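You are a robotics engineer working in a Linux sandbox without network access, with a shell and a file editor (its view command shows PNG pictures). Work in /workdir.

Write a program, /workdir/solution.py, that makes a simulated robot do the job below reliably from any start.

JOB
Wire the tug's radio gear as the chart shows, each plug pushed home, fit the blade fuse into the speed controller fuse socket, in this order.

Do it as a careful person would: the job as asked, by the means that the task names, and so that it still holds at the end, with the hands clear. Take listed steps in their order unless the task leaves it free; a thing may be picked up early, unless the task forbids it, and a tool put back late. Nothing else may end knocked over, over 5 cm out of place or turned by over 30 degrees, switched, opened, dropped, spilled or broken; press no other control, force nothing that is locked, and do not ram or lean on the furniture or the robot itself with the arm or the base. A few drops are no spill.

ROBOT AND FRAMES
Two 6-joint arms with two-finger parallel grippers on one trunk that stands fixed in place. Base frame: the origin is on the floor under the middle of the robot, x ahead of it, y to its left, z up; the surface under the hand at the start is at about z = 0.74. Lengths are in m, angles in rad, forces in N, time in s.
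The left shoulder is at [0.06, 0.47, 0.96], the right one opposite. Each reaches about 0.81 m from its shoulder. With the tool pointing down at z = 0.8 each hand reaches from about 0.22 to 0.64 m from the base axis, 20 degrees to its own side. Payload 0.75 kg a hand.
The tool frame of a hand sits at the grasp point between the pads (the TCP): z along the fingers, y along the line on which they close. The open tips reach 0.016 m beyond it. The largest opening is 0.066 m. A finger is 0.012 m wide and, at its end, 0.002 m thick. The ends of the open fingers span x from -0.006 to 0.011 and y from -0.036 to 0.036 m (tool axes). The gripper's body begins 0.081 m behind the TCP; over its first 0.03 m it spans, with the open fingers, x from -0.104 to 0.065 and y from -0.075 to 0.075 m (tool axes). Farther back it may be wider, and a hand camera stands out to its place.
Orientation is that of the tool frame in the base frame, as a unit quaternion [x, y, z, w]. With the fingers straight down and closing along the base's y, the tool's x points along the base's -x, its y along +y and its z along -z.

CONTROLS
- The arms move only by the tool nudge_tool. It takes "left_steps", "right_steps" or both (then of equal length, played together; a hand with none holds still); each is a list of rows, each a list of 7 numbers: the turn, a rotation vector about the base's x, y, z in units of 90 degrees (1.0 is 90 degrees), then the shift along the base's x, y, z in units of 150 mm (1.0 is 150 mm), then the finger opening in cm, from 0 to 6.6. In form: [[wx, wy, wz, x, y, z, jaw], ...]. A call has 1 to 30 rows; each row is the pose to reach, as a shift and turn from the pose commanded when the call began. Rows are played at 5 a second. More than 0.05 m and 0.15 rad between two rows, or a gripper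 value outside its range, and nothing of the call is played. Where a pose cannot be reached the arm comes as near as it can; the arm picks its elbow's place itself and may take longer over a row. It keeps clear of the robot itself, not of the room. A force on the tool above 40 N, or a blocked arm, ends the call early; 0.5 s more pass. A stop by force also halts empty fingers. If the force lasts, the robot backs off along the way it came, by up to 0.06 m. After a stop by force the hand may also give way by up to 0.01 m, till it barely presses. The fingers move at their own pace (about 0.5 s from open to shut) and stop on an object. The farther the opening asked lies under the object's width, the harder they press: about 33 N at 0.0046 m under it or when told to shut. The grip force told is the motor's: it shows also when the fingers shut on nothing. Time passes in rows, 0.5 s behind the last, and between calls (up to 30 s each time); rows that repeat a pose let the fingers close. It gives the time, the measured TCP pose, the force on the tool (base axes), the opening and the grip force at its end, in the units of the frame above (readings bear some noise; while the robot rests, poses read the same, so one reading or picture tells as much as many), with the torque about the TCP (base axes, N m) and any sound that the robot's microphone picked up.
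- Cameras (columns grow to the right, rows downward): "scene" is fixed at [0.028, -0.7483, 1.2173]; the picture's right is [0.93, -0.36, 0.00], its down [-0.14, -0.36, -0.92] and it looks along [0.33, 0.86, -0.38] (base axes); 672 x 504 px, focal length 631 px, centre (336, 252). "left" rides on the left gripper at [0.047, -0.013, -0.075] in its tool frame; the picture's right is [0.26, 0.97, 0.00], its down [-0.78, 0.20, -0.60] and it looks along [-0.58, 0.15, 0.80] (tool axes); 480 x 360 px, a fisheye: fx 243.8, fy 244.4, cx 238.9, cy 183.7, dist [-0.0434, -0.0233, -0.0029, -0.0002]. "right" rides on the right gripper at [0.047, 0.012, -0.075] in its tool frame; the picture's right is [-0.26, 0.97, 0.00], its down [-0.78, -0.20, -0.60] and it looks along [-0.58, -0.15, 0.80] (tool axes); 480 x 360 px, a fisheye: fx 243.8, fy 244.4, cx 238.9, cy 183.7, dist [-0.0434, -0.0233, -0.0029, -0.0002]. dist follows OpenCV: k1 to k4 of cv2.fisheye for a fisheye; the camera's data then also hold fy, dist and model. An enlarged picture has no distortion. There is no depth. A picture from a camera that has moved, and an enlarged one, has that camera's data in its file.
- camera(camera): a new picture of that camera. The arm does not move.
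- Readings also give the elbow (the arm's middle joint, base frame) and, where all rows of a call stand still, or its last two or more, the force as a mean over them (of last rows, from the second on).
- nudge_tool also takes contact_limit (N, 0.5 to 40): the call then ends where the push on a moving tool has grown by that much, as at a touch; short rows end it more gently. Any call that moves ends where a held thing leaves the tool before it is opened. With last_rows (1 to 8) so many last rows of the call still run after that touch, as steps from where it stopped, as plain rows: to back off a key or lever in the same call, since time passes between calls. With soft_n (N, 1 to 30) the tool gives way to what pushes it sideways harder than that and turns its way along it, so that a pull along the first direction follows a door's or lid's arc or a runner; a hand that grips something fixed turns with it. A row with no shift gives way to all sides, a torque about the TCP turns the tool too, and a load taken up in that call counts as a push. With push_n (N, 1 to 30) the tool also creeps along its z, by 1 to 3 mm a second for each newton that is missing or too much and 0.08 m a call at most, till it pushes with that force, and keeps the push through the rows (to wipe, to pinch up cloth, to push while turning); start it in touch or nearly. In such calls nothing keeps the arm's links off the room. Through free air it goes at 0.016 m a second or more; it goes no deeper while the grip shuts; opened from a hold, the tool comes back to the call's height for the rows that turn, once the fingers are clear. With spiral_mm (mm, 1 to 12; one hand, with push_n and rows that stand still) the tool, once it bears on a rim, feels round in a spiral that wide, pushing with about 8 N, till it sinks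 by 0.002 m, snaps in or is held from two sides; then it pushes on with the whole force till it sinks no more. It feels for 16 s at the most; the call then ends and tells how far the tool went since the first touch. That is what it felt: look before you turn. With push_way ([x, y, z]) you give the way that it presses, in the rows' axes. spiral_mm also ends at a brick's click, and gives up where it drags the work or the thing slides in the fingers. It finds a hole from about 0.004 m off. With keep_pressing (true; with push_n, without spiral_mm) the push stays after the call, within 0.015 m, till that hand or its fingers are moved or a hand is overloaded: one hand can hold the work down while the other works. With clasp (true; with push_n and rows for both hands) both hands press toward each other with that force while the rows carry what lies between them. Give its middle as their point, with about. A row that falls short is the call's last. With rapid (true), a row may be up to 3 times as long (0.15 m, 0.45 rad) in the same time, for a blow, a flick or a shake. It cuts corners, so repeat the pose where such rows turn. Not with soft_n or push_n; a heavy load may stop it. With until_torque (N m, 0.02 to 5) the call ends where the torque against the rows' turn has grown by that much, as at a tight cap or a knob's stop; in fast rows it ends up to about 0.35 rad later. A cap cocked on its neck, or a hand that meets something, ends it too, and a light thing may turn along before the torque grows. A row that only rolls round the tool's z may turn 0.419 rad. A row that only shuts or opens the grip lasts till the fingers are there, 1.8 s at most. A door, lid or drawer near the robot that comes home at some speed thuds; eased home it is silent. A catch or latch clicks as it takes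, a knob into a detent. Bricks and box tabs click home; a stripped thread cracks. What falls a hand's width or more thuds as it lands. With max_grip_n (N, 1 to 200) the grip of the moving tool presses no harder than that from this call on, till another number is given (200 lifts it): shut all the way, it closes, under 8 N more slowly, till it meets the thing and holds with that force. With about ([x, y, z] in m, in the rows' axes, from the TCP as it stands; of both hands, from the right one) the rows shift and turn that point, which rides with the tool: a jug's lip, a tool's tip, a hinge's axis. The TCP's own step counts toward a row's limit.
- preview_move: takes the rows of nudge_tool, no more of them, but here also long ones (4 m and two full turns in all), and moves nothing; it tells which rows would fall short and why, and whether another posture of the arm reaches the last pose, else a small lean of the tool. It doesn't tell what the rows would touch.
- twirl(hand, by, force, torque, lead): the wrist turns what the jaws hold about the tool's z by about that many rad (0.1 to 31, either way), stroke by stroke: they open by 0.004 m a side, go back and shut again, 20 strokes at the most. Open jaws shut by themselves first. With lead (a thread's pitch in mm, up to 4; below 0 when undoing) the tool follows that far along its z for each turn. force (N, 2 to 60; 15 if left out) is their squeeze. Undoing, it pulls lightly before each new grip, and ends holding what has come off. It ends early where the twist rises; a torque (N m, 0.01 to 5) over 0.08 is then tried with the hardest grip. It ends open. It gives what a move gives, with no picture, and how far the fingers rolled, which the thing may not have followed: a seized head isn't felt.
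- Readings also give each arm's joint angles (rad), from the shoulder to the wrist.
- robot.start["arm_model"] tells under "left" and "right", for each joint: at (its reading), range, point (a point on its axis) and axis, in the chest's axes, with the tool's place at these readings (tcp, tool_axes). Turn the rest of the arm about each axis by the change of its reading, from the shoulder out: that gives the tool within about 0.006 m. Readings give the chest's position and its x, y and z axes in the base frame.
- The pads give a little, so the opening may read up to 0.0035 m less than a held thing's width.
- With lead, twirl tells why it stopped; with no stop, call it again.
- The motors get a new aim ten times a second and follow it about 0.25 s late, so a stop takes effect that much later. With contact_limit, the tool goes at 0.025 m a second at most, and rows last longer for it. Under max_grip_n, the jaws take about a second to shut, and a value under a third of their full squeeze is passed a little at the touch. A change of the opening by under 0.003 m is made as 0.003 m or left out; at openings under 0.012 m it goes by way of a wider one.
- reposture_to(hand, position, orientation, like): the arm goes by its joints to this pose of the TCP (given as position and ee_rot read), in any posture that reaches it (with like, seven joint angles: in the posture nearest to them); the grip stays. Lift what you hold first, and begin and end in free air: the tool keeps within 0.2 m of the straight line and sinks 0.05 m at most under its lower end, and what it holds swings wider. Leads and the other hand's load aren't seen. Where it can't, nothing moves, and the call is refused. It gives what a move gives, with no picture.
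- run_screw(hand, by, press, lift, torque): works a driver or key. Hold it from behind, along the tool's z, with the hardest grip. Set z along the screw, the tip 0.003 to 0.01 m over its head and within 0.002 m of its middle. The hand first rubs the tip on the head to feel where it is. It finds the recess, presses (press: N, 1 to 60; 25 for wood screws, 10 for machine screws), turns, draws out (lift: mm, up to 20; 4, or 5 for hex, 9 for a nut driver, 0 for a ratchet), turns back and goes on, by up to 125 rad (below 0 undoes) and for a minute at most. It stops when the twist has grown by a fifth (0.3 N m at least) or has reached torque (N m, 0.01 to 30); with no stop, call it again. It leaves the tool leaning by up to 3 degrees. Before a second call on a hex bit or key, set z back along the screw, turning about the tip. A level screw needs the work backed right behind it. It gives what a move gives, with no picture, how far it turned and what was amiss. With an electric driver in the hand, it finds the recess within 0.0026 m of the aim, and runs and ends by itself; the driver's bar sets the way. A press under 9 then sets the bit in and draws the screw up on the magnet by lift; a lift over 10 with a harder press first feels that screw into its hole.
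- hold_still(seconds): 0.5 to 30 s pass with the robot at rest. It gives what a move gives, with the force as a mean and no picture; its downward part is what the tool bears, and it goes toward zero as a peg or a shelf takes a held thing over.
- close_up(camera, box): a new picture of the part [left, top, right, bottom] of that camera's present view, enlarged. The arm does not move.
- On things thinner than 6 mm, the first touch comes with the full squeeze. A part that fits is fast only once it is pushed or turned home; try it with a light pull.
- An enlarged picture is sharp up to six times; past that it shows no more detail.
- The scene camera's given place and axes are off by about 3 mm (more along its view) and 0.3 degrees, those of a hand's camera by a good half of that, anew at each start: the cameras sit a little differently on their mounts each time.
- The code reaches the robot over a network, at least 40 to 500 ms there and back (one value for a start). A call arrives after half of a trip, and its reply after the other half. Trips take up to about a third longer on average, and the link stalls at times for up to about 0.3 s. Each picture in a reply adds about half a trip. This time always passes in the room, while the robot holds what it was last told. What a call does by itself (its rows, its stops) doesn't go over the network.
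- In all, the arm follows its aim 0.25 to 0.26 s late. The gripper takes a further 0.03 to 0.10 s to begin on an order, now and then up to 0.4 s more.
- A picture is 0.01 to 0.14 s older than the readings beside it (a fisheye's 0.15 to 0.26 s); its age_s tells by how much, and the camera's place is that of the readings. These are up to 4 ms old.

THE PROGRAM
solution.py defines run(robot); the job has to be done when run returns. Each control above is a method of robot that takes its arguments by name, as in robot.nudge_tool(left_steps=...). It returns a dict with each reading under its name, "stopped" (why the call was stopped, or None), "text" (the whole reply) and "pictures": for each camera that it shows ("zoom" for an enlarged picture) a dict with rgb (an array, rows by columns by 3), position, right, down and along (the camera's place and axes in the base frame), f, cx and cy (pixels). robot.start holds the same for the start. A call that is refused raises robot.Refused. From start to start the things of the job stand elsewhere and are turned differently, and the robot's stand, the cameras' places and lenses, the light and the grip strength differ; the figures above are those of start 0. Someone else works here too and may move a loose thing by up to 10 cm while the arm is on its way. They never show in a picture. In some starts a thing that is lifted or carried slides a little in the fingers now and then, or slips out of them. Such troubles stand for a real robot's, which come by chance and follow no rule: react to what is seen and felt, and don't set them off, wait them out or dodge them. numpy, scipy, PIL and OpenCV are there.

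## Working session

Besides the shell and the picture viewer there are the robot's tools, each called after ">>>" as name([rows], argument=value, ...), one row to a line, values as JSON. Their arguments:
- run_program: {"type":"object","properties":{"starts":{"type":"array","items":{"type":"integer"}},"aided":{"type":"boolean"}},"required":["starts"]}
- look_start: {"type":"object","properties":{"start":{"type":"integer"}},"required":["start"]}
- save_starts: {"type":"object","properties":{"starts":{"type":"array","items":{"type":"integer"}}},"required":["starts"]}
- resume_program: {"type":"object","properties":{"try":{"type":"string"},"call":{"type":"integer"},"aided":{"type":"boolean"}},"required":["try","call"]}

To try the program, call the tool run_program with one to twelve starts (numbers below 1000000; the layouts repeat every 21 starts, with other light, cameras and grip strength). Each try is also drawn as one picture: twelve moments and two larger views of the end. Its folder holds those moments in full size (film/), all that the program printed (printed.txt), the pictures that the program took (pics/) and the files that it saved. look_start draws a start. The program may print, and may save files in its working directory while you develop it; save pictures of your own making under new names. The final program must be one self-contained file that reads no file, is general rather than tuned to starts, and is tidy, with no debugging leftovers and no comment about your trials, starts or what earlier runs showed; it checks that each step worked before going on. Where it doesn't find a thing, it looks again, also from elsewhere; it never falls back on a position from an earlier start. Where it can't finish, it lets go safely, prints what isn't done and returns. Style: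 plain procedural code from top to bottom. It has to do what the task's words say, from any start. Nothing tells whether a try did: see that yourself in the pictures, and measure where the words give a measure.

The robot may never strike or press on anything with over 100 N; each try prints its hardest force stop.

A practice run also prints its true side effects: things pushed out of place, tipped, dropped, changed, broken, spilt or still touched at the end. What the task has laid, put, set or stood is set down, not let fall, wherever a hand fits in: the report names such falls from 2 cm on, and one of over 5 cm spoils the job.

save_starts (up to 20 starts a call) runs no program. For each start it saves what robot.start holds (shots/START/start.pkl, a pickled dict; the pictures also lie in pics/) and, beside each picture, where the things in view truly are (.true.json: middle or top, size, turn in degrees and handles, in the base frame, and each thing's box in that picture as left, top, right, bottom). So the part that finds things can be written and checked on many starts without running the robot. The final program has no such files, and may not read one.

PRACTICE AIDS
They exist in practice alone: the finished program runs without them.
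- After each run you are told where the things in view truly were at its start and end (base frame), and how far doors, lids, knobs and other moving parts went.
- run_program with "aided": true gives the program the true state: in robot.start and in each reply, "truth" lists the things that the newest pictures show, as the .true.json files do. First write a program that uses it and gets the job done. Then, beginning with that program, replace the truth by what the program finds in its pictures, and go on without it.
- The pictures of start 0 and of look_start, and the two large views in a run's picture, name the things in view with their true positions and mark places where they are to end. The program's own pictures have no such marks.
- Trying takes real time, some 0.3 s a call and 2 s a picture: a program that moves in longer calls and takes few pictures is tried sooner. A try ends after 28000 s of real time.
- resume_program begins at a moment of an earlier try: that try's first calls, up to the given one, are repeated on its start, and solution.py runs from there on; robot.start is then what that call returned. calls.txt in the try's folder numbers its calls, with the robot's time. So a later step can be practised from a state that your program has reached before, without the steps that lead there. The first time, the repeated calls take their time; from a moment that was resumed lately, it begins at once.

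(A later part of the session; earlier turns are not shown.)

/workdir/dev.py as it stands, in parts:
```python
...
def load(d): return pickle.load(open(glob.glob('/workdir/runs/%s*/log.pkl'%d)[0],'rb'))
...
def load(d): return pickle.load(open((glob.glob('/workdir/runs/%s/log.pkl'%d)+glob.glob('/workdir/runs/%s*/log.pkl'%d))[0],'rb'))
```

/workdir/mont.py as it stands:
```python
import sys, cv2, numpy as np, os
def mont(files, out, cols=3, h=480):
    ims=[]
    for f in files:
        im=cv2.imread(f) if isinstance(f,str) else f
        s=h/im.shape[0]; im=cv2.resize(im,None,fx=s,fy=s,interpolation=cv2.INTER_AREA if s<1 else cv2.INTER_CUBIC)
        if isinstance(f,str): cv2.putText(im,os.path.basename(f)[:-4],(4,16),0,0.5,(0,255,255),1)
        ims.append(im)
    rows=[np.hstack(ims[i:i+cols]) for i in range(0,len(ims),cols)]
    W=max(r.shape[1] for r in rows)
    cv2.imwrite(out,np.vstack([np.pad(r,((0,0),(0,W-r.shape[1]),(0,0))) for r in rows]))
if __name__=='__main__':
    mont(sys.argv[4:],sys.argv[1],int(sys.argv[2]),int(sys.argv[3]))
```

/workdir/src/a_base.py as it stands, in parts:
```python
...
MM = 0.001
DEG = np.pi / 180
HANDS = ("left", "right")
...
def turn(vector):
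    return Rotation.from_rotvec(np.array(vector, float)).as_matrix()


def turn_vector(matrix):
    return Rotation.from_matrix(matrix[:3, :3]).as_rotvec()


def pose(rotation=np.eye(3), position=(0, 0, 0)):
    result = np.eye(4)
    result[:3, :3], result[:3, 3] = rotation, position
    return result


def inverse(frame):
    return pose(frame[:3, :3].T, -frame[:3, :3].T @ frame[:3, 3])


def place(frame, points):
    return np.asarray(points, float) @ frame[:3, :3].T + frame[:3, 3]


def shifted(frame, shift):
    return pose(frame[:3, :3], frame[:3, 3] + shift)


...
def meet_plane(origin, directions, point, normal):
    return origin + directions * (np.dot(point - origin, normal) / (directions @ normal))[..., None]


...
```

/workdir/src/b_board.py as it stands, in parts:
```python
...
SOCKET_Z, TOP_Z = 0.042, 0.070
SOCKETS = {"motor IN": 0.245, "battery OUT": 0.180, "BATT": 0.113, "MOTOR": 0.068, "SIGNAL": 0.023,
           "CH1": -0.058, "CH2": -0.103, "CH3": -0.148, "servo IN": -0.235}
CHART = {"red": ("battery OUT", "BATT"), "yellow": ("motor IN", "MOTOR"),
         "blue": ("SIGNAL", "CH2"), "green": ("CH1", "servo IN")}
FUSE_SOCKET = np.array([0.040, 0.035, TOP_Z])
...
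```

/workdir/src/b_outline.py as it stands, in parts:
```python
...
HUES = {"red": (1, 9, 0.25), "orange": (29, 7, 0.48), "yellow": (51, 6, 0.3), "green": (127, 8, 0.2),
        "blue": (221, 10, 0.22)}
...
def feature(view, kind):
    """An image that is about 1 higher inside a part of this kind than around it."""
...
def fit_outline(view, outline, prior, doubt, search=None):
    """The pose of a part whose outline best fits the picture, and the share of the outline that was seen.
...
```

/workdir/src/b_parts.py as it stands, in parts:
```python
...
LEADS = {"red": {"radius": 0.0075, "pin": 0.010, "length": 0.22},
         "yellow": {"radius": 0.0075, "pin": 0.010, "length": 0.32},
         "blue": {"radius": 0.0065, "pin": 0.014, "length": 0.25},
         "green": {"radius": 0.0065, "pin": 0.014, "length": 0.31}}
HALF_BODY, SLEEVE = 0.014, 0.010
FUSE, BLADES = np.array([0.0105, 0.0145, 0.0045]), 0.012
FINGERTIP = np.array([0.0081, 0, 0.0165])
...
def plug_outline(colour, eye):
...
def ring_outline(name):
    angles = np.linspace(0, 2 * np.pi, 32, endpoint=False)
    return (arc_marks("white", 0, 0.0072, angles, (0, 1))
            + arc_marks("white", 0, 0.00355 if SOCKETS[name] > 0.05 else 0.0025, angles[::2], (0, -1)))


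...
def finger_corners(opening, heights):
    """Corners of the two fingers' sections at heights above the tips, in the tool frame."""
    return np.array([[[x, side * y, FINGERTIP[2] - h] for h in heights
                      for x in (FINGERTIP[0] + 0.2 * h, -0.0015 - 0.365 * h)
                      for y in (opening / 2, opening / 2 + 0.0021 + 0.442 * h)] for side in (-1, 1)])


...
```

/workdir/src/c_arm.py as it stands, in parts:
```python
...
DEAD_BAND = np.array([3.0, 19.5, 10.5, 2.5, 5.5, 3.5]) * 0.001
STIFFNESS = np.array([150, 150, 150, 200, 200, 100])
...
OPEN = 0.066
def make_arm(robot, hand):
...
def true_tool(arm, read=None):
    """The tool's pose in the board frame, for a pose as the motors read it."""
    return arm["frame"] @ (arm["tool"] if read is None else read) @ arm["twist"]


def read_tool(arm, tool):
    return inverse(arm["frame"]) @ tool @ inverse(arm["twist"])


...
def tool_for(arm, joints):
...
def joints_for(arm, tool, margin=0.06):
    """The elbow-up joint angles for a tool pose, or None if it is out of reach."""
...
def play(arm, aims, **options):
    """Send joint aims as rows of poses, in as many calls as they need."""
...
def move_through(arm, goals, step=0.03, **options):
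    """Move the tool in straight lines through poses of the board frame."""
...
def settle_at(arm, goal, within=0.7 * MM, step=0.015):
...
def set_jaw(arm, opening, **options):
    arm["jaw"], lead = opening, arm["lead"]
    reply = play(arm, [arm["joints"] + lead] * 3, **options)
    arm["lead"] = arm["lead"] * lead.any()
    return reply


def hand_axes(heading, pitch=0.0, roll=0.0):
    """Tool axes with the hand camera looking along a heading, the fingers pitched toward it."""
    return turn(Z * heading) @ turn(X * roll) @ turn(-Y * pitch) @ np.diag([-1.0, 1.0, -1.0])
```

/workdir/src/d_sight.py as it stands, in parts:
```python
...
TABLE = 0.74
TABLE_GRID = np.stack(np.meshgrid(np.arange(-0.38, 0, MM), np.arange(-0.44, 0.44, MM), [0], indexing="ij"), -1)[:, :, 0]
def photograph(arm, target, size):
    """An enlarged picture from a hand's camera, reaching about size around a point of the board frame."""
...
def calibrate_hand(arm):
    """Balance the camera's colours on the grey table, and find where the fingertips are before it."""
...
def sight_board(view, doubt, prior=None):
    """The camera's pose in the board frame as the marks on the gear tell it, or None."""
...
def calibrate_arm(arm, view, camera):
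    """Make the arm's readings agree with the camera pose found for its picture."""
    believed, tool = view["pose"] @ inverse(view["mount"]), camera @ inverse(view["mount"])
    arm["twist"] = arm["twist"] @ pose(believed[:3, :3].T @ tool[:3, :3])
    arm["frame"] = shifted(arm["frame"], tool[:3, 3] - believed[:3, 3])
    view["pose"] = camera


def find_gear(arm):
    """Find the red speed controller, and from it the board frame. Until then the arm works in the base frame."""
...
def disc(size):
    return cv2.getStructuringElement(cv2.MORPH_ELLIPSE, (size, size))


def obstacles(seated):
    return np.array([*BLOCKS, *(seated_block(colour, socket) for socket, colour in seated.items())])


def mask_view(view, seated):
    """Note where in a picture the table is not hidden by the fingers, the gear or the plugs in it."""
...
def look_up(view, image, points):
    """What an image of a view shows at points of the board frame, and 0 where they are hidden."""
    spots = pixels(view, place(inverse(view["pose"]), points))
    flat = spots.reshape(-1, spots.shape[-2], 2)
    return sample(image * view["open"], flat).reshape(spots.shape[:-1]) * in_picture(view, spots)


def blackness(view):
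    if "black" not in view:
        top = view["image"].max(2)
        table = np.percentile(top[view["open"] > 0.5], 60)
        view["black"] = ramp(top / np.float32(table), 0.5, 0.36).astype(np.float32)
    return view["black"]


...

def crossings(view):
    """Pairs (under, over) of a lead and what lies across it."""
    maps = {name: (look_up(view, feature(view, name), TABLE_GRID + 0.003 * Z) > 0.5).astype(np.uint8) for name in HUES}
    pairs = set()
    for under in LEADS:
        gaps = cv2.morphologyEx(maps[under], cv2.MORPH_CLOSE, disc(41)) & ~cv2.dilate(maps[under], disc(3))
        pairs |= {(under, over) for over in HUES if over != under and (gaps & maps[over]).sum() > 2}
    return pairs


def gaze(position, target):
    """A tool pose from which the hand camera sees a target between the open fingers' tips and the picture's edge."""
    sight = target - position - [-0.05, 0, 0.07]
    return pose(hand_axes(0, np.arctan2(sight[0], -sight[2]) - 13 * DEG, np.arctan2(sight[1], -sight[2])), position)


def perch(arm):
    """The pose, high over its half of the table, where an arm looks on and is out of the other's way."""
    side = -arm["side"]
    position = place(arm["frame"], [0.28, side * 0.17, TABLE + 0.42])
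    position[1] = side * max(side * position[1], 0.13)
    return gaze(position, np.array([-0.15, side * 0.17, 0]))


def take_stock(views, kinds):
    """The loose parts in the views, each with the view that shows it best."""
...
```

View /workdir/tmp/m1.png

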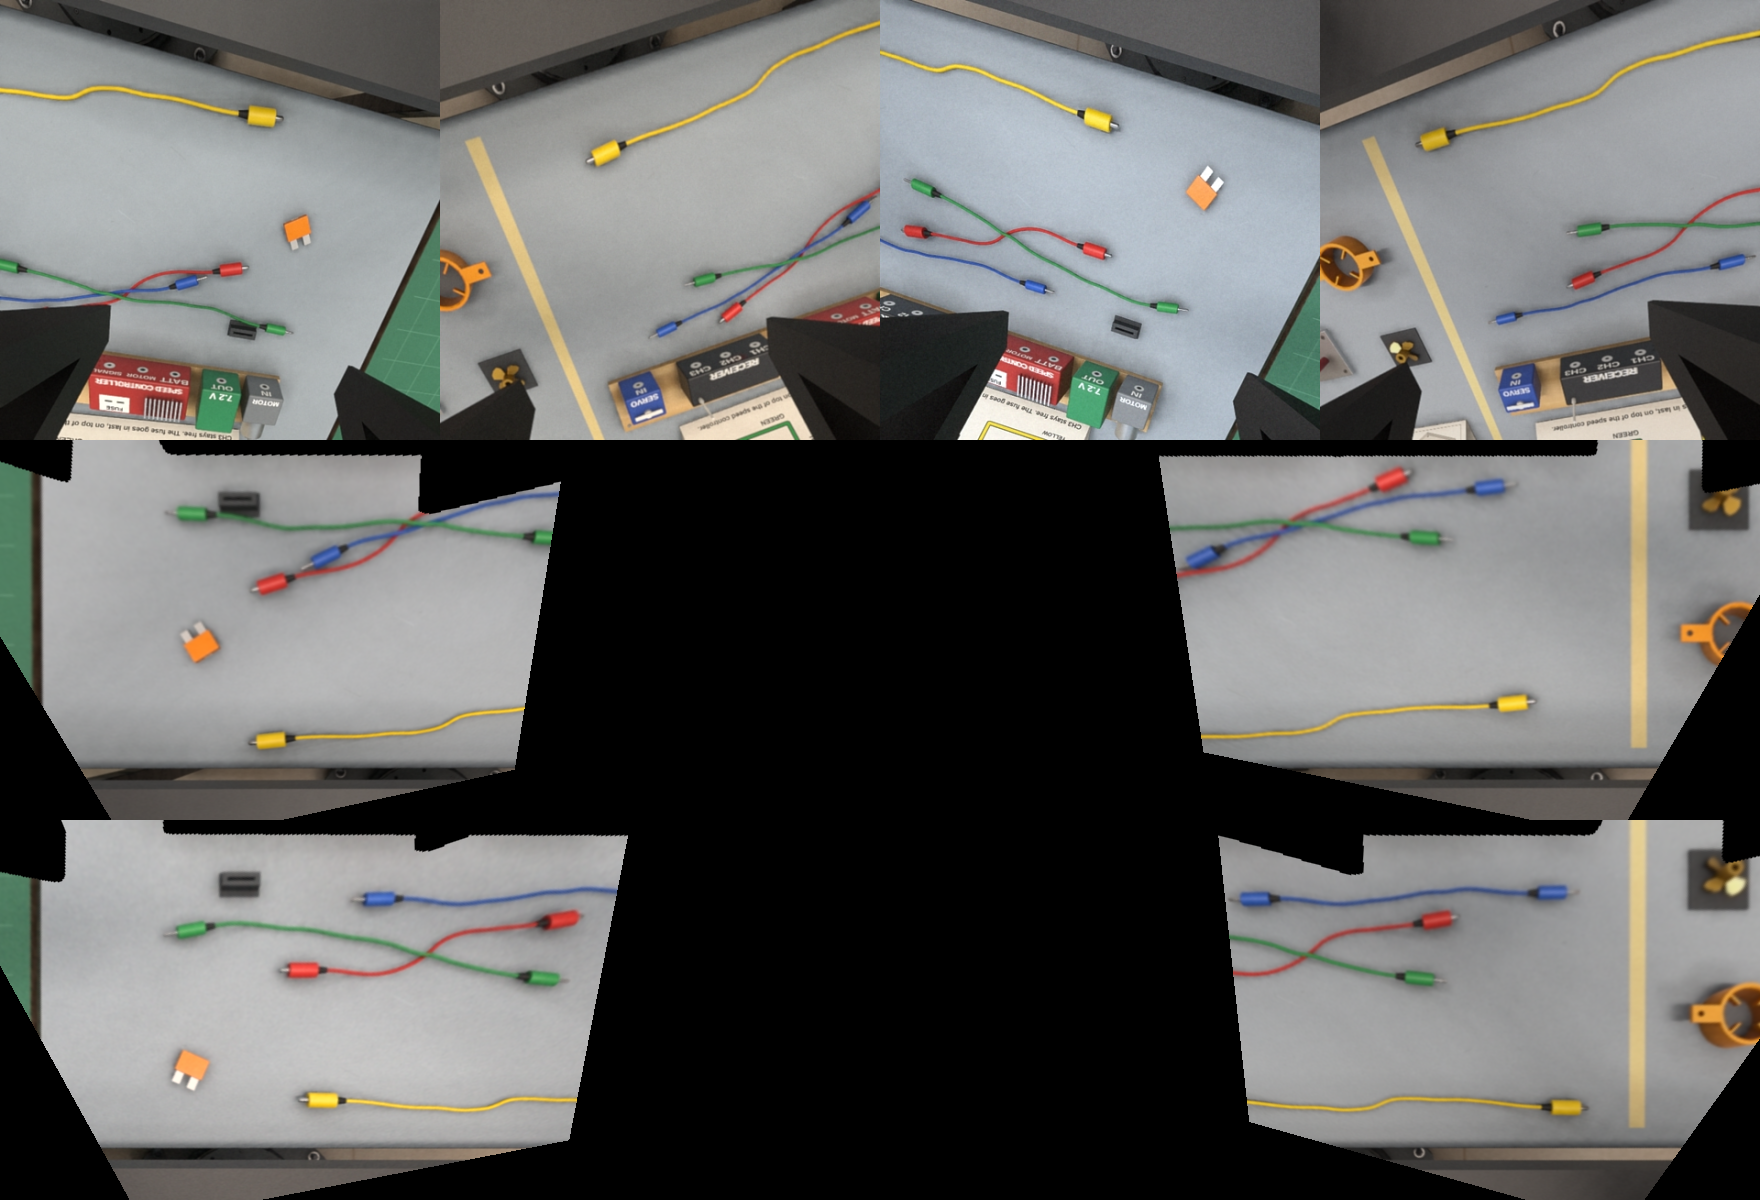

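```bash
cd /workdir; python3 - <<'E'
s=open('src/d_sight.py').read()
a=s.index('def crossings'); b=s.index('def gaze')
s=s[:a]+'''def colour_maps(view, kinds):
    return {kind: (look_up(view, feature(view, kind), TABLE_GRID + 0.003 * Z) > 0.5).astype(np.uint8) for kind in kinds}


def meeting_places(view, kinds):
    """Where things of different colours touch or cross."""
    near = sum(cv2.dilate(cv2.morphologyEx(own, cv2.MORPH_OPEN, disc(2)), disc(9)) for own in colour_maps(view, kinds).values())
    count, labels = cv2.connectedComponents(cv2.dilate((near > 1).astype(np.uint8), disc(15)))
    return [TABLE_GRID[labels == k].mean(0) for k in range(1, count)]


def covered_leads(view, kinds):
    """The leads that are cut in two, in a close view, by something lying across them."""
    maps = colour_maps(view, kinds)
    sleeves = (look_up(view, blackness(view), TABLE_GRID + 0.003 * Z) > 0.5).astype(np.uint8)
    covered = set()
    for colour in set(kinds) & set(LEADS):
        others = cv2.dilate(sum(maps[kind] for kind in kinds if kind != colour), disc(7)) > 0
        own = cv2.morphologyEx(maps[colour], cv2.MORPH_OPEN, disc(2))
        labels = cv2.connectedComponents(own | cv2.dilate(cv2.morphologyEx(sleeves, cv2.MORPH_OPEN, disc(4)), disc(4)))[1]
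        if len(set(labels[others & (own > 0)])) > 1:
            covered.add(colour)
    return covered


'''+s[b:]
s=s.replace("- 13 * DEG,","- 8 * DEG,")
open('src/d_sight.py','w').write(s)
E
cat > src/e_plan.py <<'E'


# ---------------------------------------------------------------- planning
# A grip is the pose of the tool in the frame of the part that it holds.

GRIPPER_BODY = np.array([[x, y, -0.081] for x in np.linspace(-0.104, 0.065, 20) for y in np.linspace(-0.075, 0.075, 18)])


def half_sizes(kind):
    return FUSE if kind == "orange" else np.array([HALF_BODY, LEADS[kind]["radius"], LEADS[kind]["radius"]])


def make_grip(kind, pitch, inset):
    """The grip with the fingertips level with the part's underside, an inset ahead of its rear end."""
    half, axes = half_sizes(kind), hand_axes(0, pitch)
    return pose(axes, [inset - half[0], 0, -half[2]] - axes @ FINGERTIP)


def clearance(tool, opening, blocks):
    """How far the fingers and the gripper's body stay from the gear, and the body from the table."""
    fingers = finger_corners(opening, np.arange(0, 0.075, 0.008)).reshape(-1, 2, 2, 3)
    fingers = np.linspace(fingers[:, 0], fingers[:, 1], 4).reshape(-1, 3)
    points = place(tool, np.r_[fingers, GRIPPER_BODY])[:, None]
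    return min(np.maximum(blocks[:, 0] - points, points - blocks[:, 1]).max(2).min(), points[len(fingers):, 0, 2].min() - 0.015)


def strain(arm, tool, easy):
    """A cost for reaching a pose, which grows as the wrist gets farther than easy from the shoulder."""
    tool = read_tool(arm, tool)
    span = np.linalg.norm(tool[:3, 3] - arm["lengths"][2] * tool[:3, 2] - arm["shoulder"])
    joints = joints_for(arm, tool, 0.1) if span < 0.592 else None
    if joints is None or joints[4] < 0.2:
        return np.inf
    return 0.3 * (max(span - easy, 0) / 0.02) ** 2 + max(0.5 - joints[4], 0) * 2


def clutter(part, inset, opening):
    """How much lies where the open fingers come down beside a part."""
    view, half = part["view"], half_sizes(part["kind"])
    if "coloured" not in view:
        view["coloured"] = np.max([feature(view, kind) for kind in HUES], 0)
    along, across = inset - half[0] + np.linspace(-0.003, 0.012, 11), np.arange(half[1] + 0.001, opening / 2 + 0.01, MM)
    points = np.stack(np.meshgrid(along, np.r_[-across, across], [0.003 - half[2]]), -1)[:, :, 0]
    eye = place(inverse(part["pose"]), view["pose"][:3, 3])
    over = meet_plane(eye, points - eye, 0.7 * half[2] * Z, Z)
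    shows = (abs(over[..., 1]) > half[1] + 0.001) & (over[..., 1] * points[..., 1] > 0)
    under_tips = abs(points[..., 1]) < opening / 2 + 0.0045
    points = place(part["pose"], points)
    loose = look_up(view, view["coloured"], points) * np.where(under_tips, 1, 0.15)
    solid = look_up(view, blackness(view), points) * np.where(under_tips, 2, 1)
    return ((loose + solid) * shows).sum() / 30


def grip_choices(arm, part, pitches, blocks):
    """The ways an arm can take a part from the table: (cost, grip, opening)."""
    width = 2 * half_sizes(part["kind"])[1]
    insets = (0.002, 0.006) if part["kind"] == "orange" else (0.002, 0.006, 0.011)
    crowding = {(inset, width + gap): clutter(part, inset, width + gap) + 30 * (inset - 0.002) + 0.4e-5 / gap ** 2 * 3
                for inset in insets for gap in (0.005, 0.008, 0.012)}
    choices = []
    for (pitch, dislike), inset in itertools.product(pitches.items(), insets):
        grip = make_grip(part["kind"], pitch * DEG, inset)
        tool = part["pose"] @ grip
        cost = dislike + max(strain(arm, tool, 0.555), strain(arm, shifted(tool, HOVER * Z), 0.555))
        fitting = [(crowded, opening) for (at, opening), crowded in crowding.items()
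                   if at == inset and cost < np.inf and clearance(tool, opening, blocks) > 0.002]
        if fitting:
            choices.append((cost + min(fitting)[0], grip, min(fitting)[1]))
    return choices


def home_pose(kind, socket, roll=0.0):
    """Where a part sits when it is pushed home."""
    if kind == "orange":
        return pose(turn(Z * np.pi) @ turn(Y * np.pi / 2), FUSE_SOCKET + FUSE[0] * Z)
    return pose(turn(X * roll), [-HALF_BODY - 0.001, SOCKETS[socket], SOCKET_Z])


def best_roll(arm, kind, socket, grip, blocks):
    """The cost of pushing a part home with a grip, and the roll about its axis that makes it least."""
    choices = [(np.inf, 0.0)]
    for roll in [0] if kind == "orange" else arm["side"] * DEG * np.array([0, 8, 16, 23, 30]):
        tool = home_pose(kind, socket, roll) @ grip
        cost = strain(arm, tool, 0.53) + 0.6 * (roll / (30 * DEG)) ** 2
        if cost < min(choices)[0] and clearance(tool, 2 * half_sizes(kind)[1] + 0.005, blocks) > 0.001:
            choices.append((cost, roll))
    return min(choices)


def open_sockets(kind, seated):
    return ["fuse"] if kind == "orange" else [socket for socket in CHART[kind] if socket not in seated]


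def direct_moves(arms, part, seated):
    """The ways to take a part straight to one of its sockets."""
    kind, blocks = part["kind"], obstacles(seated)
    moves = []
    for arm in arms:
        for cost, grip, opening in grip_choices(arm, part, FUSE_PITCHES if kind == "orange" else PLUG_PITCHES, blocks):
            for socket in open_sockets(kind, seated):
                pushing, roll = best_roll(arm, kind, socket, grip, blocks)
                if kind != "orange" and len(open_sockets(kind, seated)) == 2:
                    pushing += 0.8 * ((part["pose"][1, 0] > 0) != (socket == CHART[kind][0]))
                if pushing < np.inf:
                    moves.append({"cost": cost + pushing, "arm": arm, "part": part, "grip": grip,
                                  "opening": opening, "socket": socket})
    return moves


HOVER = 0.055
PLUG_PITCHES = {4: 0.5, 12: 0.0, 20: 0.1, 28: 0.6}
FUSE_PITCHES = {38: 0.3, 43: 0.0}
E
cat > src/f_work.py <<'E'


# ---------------------------------------------------------------- the work

def go_to_perch(arm):
    arm["jaw"] = OPEN
    here = true_tool(arm)
    move_through(arm, [shifted(here, max(0.12 - here[2, 3], 0) * Z), perch(arm)], 0.045)
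    arm["perched"] = True


def set_up(robot):
    """Both arms, calibrated against the gear and perched."""
    arms = [make_arm(robot, hand) for hand in HANDS]
    for arm in arms:
        move_through(arm, [pose(hand_axes(0, -10 * DEG), [0.30, -0.17 * arm["side"], TABLE + 0.28])], 0.045)
    for arm in arms:
        side = -arm["side"]
        note("hand", calibrate_hand(arm), arm["offset"] / MM)
        for y, pitch in ((0.17, 32), (0.1, 38), (0.25, 28), (0.1, 24)):
            move_through(arm, [pose(hand_axes(0, pitch * DEG), [0.30, y * side, TABLE + 0.28])], 0.045)
            if find_gear(arm):
                break
        else:
            raise RuntimeError("the radio gear was not found")
        move_through(arm, [pose(hand_axes(0, 15 * DEG), [-0.07, 0.13 * side, 0.13])])
        recalibrate(arm, 0.13 * side)
        go_to_perch(arm)
    return arms


def recalibrate(arm, y):
    view = photograph(arm, np.array([0, y, 0.05]), 0.09)
    camera = sight_board(view, (2 * DEG, 0.004))
    if camera is not None:
        calibrate_arm(arm, view, camera)
    note("calib", arm["hand"], camera is not None, turn_vector(arm["twist"]) / DEG, arm["frame"][:3, 3])
    return view


def survey(arms, seated, kinds):
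    """Look over the table from both perches: the loose parts, and the leads that something lies across."""
    views, places = [], []
    for arm in arms:
        if not arm["perched"]:
            go_to_perch(arm)
    for arm in arms:
        view = photograph(arm, np.array([-0.14, -0.17 * arm["side"], 0]), 0.22)
        camera = sight_board(view, (1.5 * DEG, 0.003))
        view["fix"] = np.eye(4) if camera is None else camera @ inverse(view["pose"])
        view["pose"] = view["fix"] @ view["pose"]
        mask_view(view, seated)
        views.append(view)
    covered = set()
    for arm, view in zip(arms, views) if len(set(kinds) & set(LEADS)) > 1 else []:
        for spot in meeting_places(view, kinds):
            if -arm["side"] * spot[1] > -0.02 and all(np.linalg.norm(spot - other) > 0.025 for other in places):
                places.append(spot)
                close = photograph(arm, place(inverse(view["fix"]), spot), 0.05)
                close["pose"] = view["fix"] @ close["pose"]
                mask_view(close, seated)
                covered |= covered_leads(close, kinds)
    return take_stock(views, kinds), covered, views


def look_again(arm, part, seated, size, within):
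    """The part as the hand's camera sees it now, or None if it is no longer there."""
    view = photograph(arm, part["pose"][:3, 3], size)
    mask_view(view, seated)
    for found in take_stock([view], [part["kind"]]):
        change = inverse(part["pose"]) @ found["pose"]
        if np.linalg.norm(change[:2, 3]) < within and change[0, 0] > 0.8:
            note("again", change[:3, 3] / MM, turn_vector(change) / DEG, found["pose"][2, 3], found["seen"])
            return found
    return None


def pick_up(move, seated):
    """Take a part from the table; True if it is in the fingers."""
    arm, part, grip = move["arm"], move["part"], move["grip"]
    arm["perched"] = False
    hover = shifted(part["pose"] @ grip, HOVER * Z)
    move_through(arm, [shifted(hover, 0.04 * Z), hover], 0.04)
    part = look_again(arm, part, seated, 0.05, 0.03)
    if part is None:
        return False
    choices = [other for other in direct_moves([arm], part, seated) if other["socket"] == move["socket"]]
    if not choices:
        return False
    move.update(min(choices, key=lambda other: other["cost"]))
    grip = move["grip"]
    note("grip", move["cost"], "pitch", np.arcsin(grip[0, 2]) / DEG, "inset", (place(grip, FINGERTIP)[0] + 0.014) / MM, "open", move["opening"])
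    arm["jaw"] = move["opening"]
    move_through(arm, [shifted(part["pose"] @ grip, height * Z) for height in (HOVER, 0.02)], 0.02)
    part = look_again(arm, part, seated, 0.03, 0.008)
    if part is None:
        return False
    tool = part["pose"] @ grip
    if np.linalg.norm((tool - true_tool(arm))[:2, 3]) > 0.0015:
        settle_at(arm, shifted(tool, 0.02 * Z), 0.001)
    move_through(arm, [shifted(tool, -0.0015 * Z)], 0.007)
    note("down", (inverse(tool) @ true_tool(arm))[:3, 3] / MM)
    set_jaw(arm, 0)
    width = 2 * half_sizes(part["kind"])[1]
    note("shut", arm["opening"])
    if not width - 0.004 < arm["opening"] < width + 0.001:
        set_jaw(arm, move["opening"])
        return False
    move_through(arm, [shifted(true_tool(arm), 0.07 * Z)], 0.02)
    return True


def measure_grip(arm, view, kind, grip, sure):
    """The grip as the picture shows it, or None if the part is not seen in the fingers."""
    tool = view["pose"] @ inverse(view["mount"])
    prior = tool @ inverse(grip)
    outline = fuse_outline if kind == "orange" else lambda eye: plug_outline(kind, eye)
    if sure:
        part, seen = fit_outline(view, outline, prior, [1e-4, 0.02, 0.01, 0.0005, 0.0005, 0.0005])
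        note("  held", turn_vector(inverse(prior) @ part) / DEG, (inverse(prior) @ part)[:3, 3] / MM, seen)
    if not sure or seen < 0.6:
        part, seen = fit_outline(view, outline, prior, [1e-4, 0.3, 0.02, 0.004, 0.001, 0.002],
                                 {1: (0.5, 17), 3: (0.008, 9), 5: (0.004, 5)})
        note("  found", turn_vector(inverse(prior) @ part) / DEG, (inverse(prior) @ part)[:3, 3] / MM, seen)
    return inverse(part) @ tool if seen > 0.5 else None


def sight_socket(arm, view, socket, doubt):
    """Shift the arm's calibration so that the socket's ring is where the picture shows it."""
    prior = pose(position=[-0.0005, SOCKETS[socket], SOCKET_Z])
    ring, seen = fit_outline(view, lambda eye: ring_outline(socket), prior, [1e-4] * 3 + [doubt] * 3,
                             {4: (3 * doubt, 13), 5: (3 * doubt, 13)})
    note("  ring", (ring - prior)[:3, 3] / MM, seen)
    if seen > 0.5:
        arm["frame"] = shifted(arm["frame"], (prior - ring)[:3, 3])
    return seen > 0.5


def short_of(home, distance):
    return home @ pose(position=-distance * X)


def plug_in(move, seated):
    """Carry a plug to its socket and push it home."""
    arm, kind, socket, grip = move["arm"], move["part"]["kind"], move["socket"], move["grip"]
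    pin, blocks = LEADS[kind]["pin"], obstacles(seated)
    home = home_pose(kind, socket, best_roll(arm, kind, socket, grip, blocks)[1])
    stops = [(0.16, 0.04)] * (len(open_sockets(kind, seated)) == 2) + [(0.07, 0.04), (0.06, 0)]
    move_through(arm, [shifted(short_of(home, back), up * Z) @ grip for back, up in stops], 0.03)
    for step, gap in enumerate((0.045, 0.022, 0.005)):
        if step:
            settle_at(arm, short_of(home, pin + gap) @ grip, 0.0015 if gap > 0.01 else 0.0007)
        held = place(true_tool(arm) @ inverse(grip), (0.008 + gap / 3) * X)
        view = photograph(arm, held, 0.027)
        grip = measure_grip(arm, view, kind, grip, step > 0)
        if grip is None:
            return False
        sight_socket(arm, view, socket, (0.004, 0.002, 0.0007)[step])
        probe(arm, view, kind, grip)
    settle_at(arm, short_of(home, pin + 0.004) @ grip, 0.0006)
    note("ENTER", kind, socket, "roll", turn_vector(home)[0] / DEG)
    state(arm=arm, grip=grip, home=home, kind=kind, socket=socket)
    done = push_home(arm, home, grip, kind)
    note("RESULT", kind, socket, done)
    probe(arm, photograph(arm, home[:3, 3], 0.03), kind, grip)
    set_jaw(arm, 2 * LEADS[kind]["radius"] + 0.006)
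    here = true_tool(arm)
    away = here @ pose(position=-0.03 * Z)
    move_through(arm, [away], 0.01)
    arm["jaw"] = OPEN
    move_through(arm, [shifted(away, [-0.04, 0, 0.05])])
    recalibrate(arm, SOCKETS[socket])
    return done


def jacobian(arm, joints):
    return np.array([tool_for(arm, joints + 1e-5 * step)[:3, 3] - tool_for(arm, joints)[:3, 3] for step in np.eye(6)]).T / 1e-5


def push_home(arm, home, grip, kind):
    pin = LEADS[kind]["pin"]
    move_through(arm, [short_of(home, pin - 0.003) @ grip], 0.004)
    way = arm["frame"][:3, :3].T @ home[:3, 0]
    for force in (0, 5, 10, 14, 18, 21, 24):
        off = inverse(home) @ true_tool(arm) @ inverse(grip)
        joints = joints_for(arm, read_tool(arm, short_of(home, -off[0, 3] - 0.0015) @ grip), 0)
        aim = joints + np.clip((joints - arm["joints"]) / 0.0008, -1, 1) * DEAD_BAND + jacobian(arm, joints).T @ way * force / STIFFNESS
        reply = play(arm, [(arm["joints"] + arm["lead"] + aim) / 2, aim])
        off = inverse(home) @ true_tool(arm) @ inverse(grip)
        note("  push", force, np.round((home[:3, :3] @ off[:3, 3]) / MM, 1), np.round(home[:3, :3] @ turn_vector(off) / DEG, 1), reply[arm["hand"] + "_ft_force"])
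        if "snap" in reply["text"] or reply["stopped"]:
            break
    play(arm, [arm["joints"]] * 2)
    arm["lead"] = np.zeros(6)
    return "snap" in reply["text"]


def main(robot):
    arms = set_up(robot)
    seated = {}
    for _ in range(ROUNDS):
        left = [colour for colour in LEADS if open_sockets(colour, seated)]
        if not left:
            break
        begun = [colour for colour in left if len(open_sockets(colour, seated)) == 1]
        parts, covered, views = survey(arms, seated, begun or left + ["orange"])
        note("SURVEY", covered, [(p["kind"], np.round(p["pose"][:2, 3] / MM).tolist(), round(np.arctan2(p["pose"][1, 0], p["pose"][0, 0]) / DEG)) for p in parts])
        moves = [move for part in parts if part["kind"] in LEADS for move in direct_moves(arms, part, seated)]
        if not moves:
            note("no move")
            break
        move = min(moves, key=lambda move: move["cost"] + 3 * (move["part"]["kind"] in covered) - 3 * move["part"]["pose"][0, 3])
        note("MOVE", move["arm"]["hand"], move["part"]["kind"], move["part"]["pose"][:2, 3], move["socket"], move["cost"])
        if pick_up(move, seated) and plug_in(move, seated):
            seated[move["socket"]] = move["part"]["kind"]
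    note("SEATED", seated)
    for arm in arms:
        go_to_perch(arm)
E
cat > xlog.py <<'E'


import pickle, time, sys, traceback
LOG = []
REPLAY = globals().get('REPLAY')
class Rec:
    def __init__(s, robot):
        s._r = robot; s.start = robot.start; s.Refused = getattr(robot, 'Refused', Exception); s.old = []
        if REPLAY:
            s.old = pickle.load(open('/workdir/runs/%s/log.pkl' % REPLAY[0], 'rb'))[:REPLAY[1] + 1]; s.start = s.old[0]
        LOG.append(dict(s.start, name='start', kw={}, n=0))
    def __getattr__(s, name):
        def call(**kw):
            if len(LOG) < len(s.old):
                r = s.old[len(LOG)]; assert r['name'] == name, (len(LOG), name, r['name'])
                if len(LOG) == len(s.old) - 1: NOTES.clear()
            else:
                r = getattr(s._r, name)(**kw)
            LOG.append(dict(r, name=name, kw=kw, n=len(LOG)))
            if 'left_position' in r:
                extra = [l for l in r['text'].split('\n') if not l.startswith(('stops so far', 'stopped in', 'left_', 'right_', 'time_s', 'chest', 'left joints', 'right joints'))]
                if extra or r['stopped']: note('   <%d> %s %s' % (len(LOG) - 1, r['stopped'], extra))
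            return r
        return call
NOTES = []
def note(*a):
    NOTES.append('[%d] ' % (len(LOG) - 1) + ' '.join(str(np.round(x, 4 if np.abs(x).max() < 1 else 1)) if isinstance(x, (np.ndarray, float)) else str(x) for x in a))
def state(**k): pass
def probe(arm, view, kind, grip):
    truth = LOG[-1].get('truth')
    if not truth: return
    name = 'blade fuse' if kind == 'orange' else kind + ' plug'
    yo = round(-arm['frame'][1, 3] / 0.05) * 0.05
    P = true_tool(arm) @ inverse(grip)
    c = place(P, X * (0.006 if kind == 'orange' else (LEADS[kind]['pin'] - 0.01) / 2)) + [0.515, yo, 0.74]
    t = min([t for t in truth if t['name'] == name], key=lambda t: np.linalg.norm(c - t['centre']), default=None)
    if t: note('    truth-est', np.round((t['centre'] - c) / MM, 1), 'tilt', t.get('tilt'), 'est', round(90 + np.arcsin(P[2, 0]) / DEG, 1))
np.set_printoptions(precision=4, suppress=True, linewidth=200)
def run(robot):
    t = time.time()
    try:
        main(Rec(robot))
    except Exception:
        NOTES.append(traceback.format_exc()); print(traceback.format_exc()[-400:])
    NOTES.append('real %.0f s' % (time.time() - t))
    open('notes.txt', 'w').write('\n'.join(NOTES) + '\n')
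    pickle.dump(LOG, open('log.pkl', 'wb'))
E
echo "ROUNDS = 3" > x7.py; ./mk x7.py; df -h /workdir | tail -1; cat > t12.py <<'E'
from dev import *
V=pickle.load(open('runs/019_start1/views.pkl','rb')); L=load('019_start1')
class R: start=L[0]
arms=[make_arm(R,h) for h in HANDS]
for a in arms: a['frame']=pose(position=[-0.515,-0.1,-0.74])
t=time.time(); parts=take_stock(V,list(HUES)); print(time.time()-t, meeting_places(V[0],list(HUES)), covered_leads(V[1],list(HUES)))
for p in parts:
    t=time.time(); M=direct_moves(arms,p,{}); m=min(M,key=lambda m:m['cost'],default=None)
    print(p['kind'],p['pose'][:2,3],len(M),m and (round(m['cost'],2),m['arm']['hand'],m['socket'],round(np.arcsin(m['grip'][0,2])/DEG),m['opening']),round(time.time()-t,2))
E
./py t12.py
```

```text
/dev/vda        252G  2.1G   80G   3% /
0.8469908237457275 [array([-0.1261,  0.1156,  0.    ]), array([-0.0872,  0.0257,  0.    ])] set()
yellow [-0.3011  0.168 ] 22 (np.float64(0.08), 'left', 'motor IN', 12, np.float64(0.027)) 0.03
yellow [-0.2639 -0.1935] 22 (np.float64(0.09), 'left', 'MOTOR', 12, np.float64(0.027)) 0.04
red [-0.1458  0.1667] 22 (np.float64(0.08), 'left', 'battery OUT', 12, np.float64(0.027)) 0.03
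orange [-0.2061  0.2388] 0 None 0.0
blue [-0.1189  0.1136] 21 (np.float64(0.98), 'left', 'SIGNAL', 12, np.float64(0.018)) 0.04
green [-0.0763  0.2454] 11 (np.float64(0.3), 'left', 'CH1', 20, np.float64(0.025)) 0.03
blue [-0.0494 -0.1712] 2 (np.float64(3.84), 'right', 'CH2', 4, np.float64(0.025)) 0.01
green [-0.1    -0.1071] 11 (np.float64(1.1), 'left', 'CH1', 20, np.float64(0.025)) 0.03
red [-0.042  -0.0733] 14 (np.float64(0.87), 'left', 'BATT', 12, np.float64(0.02)) 0.02
```

>>> run_program(starts=[0,13,20], aided=true)

```text
start 0: the program ran to its end; ended at 203 s after 116 calls; force stops 2, the hardest at 40 N; side effects: none; picture: runs/020_start0/film.png
truly, at the start (base frame, m): red lead middle [0.445, 0.166, 0.743]; red plug middle [0.407, 0.292, 0.747], turned 14.0 degrees; red plug middle [0.483, 0.04, 0.747], turned -3.0 degrees; yellow lead middle [0.265, 0.017, 0.743]; yellow plug middle [0.269, 0.199, 0.747], turned -8.0 degrees; yellow plug middle [0.261, -0.164, 0.747], turned -5.0 degrees; blue lead middle [0.448, -0.134, 0.743]; blue plug middle [0.421, 0.013, 0.746], turned -169.0 degrees; blue plug middle [0.474, -0.28, 0.746], turned 10.0 degrees; green lead middle [0.304, -0.076, 0.743]; green plug middle [0.282, 0.101, 0.746], turned 7.0 degrees; green plug middle [0.327, -0.254, 0.746], turned -172.0 degrees; blade fuse middle [0.345, 0.21, 0.744], turned 31.0 degrees; propeller nozzle middle [0.315, -0.41, 0.758], turned -90.0 degrees; new propeller middle [0.455, -0.4, 0.757], turned -90.0 degrees
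truly, at the end (base frame, m): red lead middle [0.395, 0.158, 0.757]; red plug middle [0.417, 0.238, 0.748], turned 105.0 degrees; red plug middle [0.495, 0.112, 0.781], turned 87.0 degrees; yellow lead middle [0.265, 0.017, 0.743]; yellow plug middle [0.269, 0.199, 0.747], turned -8.0 degrees; yellow plug middle [0.261, -0.164, 0.747], turned -5.0 degrees; blue lead middle [0.385, -0.051, 0.757]; blue plug middle [0.407, 0.054, 0.747], turned 130.0 degrees; blue plug middle [0.496, -0.103, 0.781], turned 82.0 degrees; green lead middle [0.304, -0.076, 0.743]; green plug middle [0.282, 0.101, 0.746], turned 7.0 degrees; green plug middle [0.327, -0.254, 0.746], turned -172.0 degrees; blade fuse middle [0.336, 0.222, 0.744], turned 37.0 degrees; speed controller fuse socket middle [0.555, 0.035, 0.802], turned 90.0 degrees

start 13: the program ran to its end; ended at 121 s after 66 calls; force stops 0; side effects: none; picture: runs/020_start13/film.png
truly, at the start (base frame, m): red lead middle [0.375, 0.05, 0.743]; red plug middle [0.375, 0.181, 0.747], turned -3.0 degrees; red plug middle [0.375, -0.082, 0.747], turned -20.0 degrees; yellow lead middle [0.235, -0.043, 0.743]; yellow plug middle [0.215, 0.138, 0.747], turned -1.0 degrees; yellow plug middle [0.256, -0.223, 0.747], turned 3.0 degrees; blue lead middle [0.47, -0.073, 0.743]; blue plug middle [0.475, 0.076, 0.746], turned 178.0 degrees; blue plug middle [0.464, -0.221, 0.746], turned -3.0 degrees; green lead middle [0.27, 0.046, 0.743]; green plug middle [0.243, 0.223, 0.746], turned 8.0 degrees; green plug middle [0.297, -0.131, 0.746], turned -171.0 degrees; blade fuse middle [0.4, 0.111, 0.744], turned -2.0 degrees; new propeller middle [0.455, -0.4, 0.757], turned -90.0 degrees; propeller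 nozzle middle [0.315, -0.41, 0.758], turned -90.0 degrees; wiring chart middle [0.731, 0.038, 0.873], turned -91.0 degrees
truly, at the end (base frame, m): red lead middle [0.375, 0.05, 0.743]; red plug middle [0.375, 0.181, 0.748], turned -7.0 degrees; red plug middle [0.375, -0.082, 0.748], turned -173.0 degrees; yellow lead middle [0.235, -0.043, 0.743]; yellow plug middle [0.215, 0.138, 0.747], turned -1.0 degrees; yellow plug middle [0.256, -0.223, 0.747], turned 3.0 degrees; blue lead middle [0.372, -0.042, 0.747]; blue plug middle [0.436, 0.065, 0.747], turned 116.0 degrees; blue plug middle [0.439, -0.14, 0.747], turned 82.0 degrees; green lead middle [0.27, 0.046, 0.743]; green plug middle [0.243, 0.223, 0.746], turned 8.0 degrees; green plug middle [0.297, -0.131, 0.746], turned -171.0 degrees; blade fuse middle [0.4, 0.111, 0.744], turned -2.0 degrees

start 20: the program ran to its end; ended at 166 s after 89 calls; force stops 0; side effects: none; picture: runs/020_start20/film.png
truly, at the start (base frame, m): red lead middle [0.367, -0.009, 0.743]; red plug middle [0.381, 0.122, 0.747], turned -9.0 degrees; red plug middle [0.353, -0.14, 0.747], turned -26.0 degrees; yellow lead middle [0.297, 0.161, 0.743]; yellow plug middle [0.35, 0.335, 0.747], turned -24.0 degrees; yellow plug middle [0.245, -0.013, 0.747], turned -20.0 degrees; blue lead middle [0.42, -0.027, 0.743]; blue plug middle [0.421, 0.122, 0.746], turned 180.0 degrees; blue plug middle [0.417, -0.176, 0.746], turned -1.0 degrees; green lead middle [0.29, 0.002, 0.743]; green plug middle [0.334, 0.175, 0.746], turned -15.0 degrees; green plug middle [0.247, -0.172, 0.746], turned 167.0 degrees; blade fuse middle [0.462, -0.094, 0.744], turned 68.0 degrees; propeller nozzle middle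 [0.315, -0.41, 0.758], turned -90.0 degrees; new propeller middle [0.455, -0.4, 0.757], turned -90.0 degrees
truly, at the end (base frame, m): red lead middle [0.367, -0.009, 0.743]; red plug middle [0.381, 0.122, 0.748], turned -10.0 degrees; red plug middle [0.353, -0.14, 0.748], turned -169.0 degrees; yellow lead middle [0.297, 0.161, 0.743]; yellow plug middle [0.35, 0.335, 0.747], turned -24.0 degrees; yellow plug middle [0.245, -0.013, 0.747], turned -20.0 degrees; blue lead middle [0.394, -0.039, 0.76]; blue plug middle [0.402, 0.081, 0.747], turned 143.0 degrees; blue plug middle [0.502, -0.103, 0.782], turned 91.0 degrees; green lead middle [0.29, 0.002, 0.743]; green plug middle [0.334, 0.175, 0.746], turned -15.0 degrees; green plug middle [0.247, -0.172, 0.746], turned 167.0 degrees; blade fuse middle [0.462, -0.094, 0.744], turned 68.0 degrees
```

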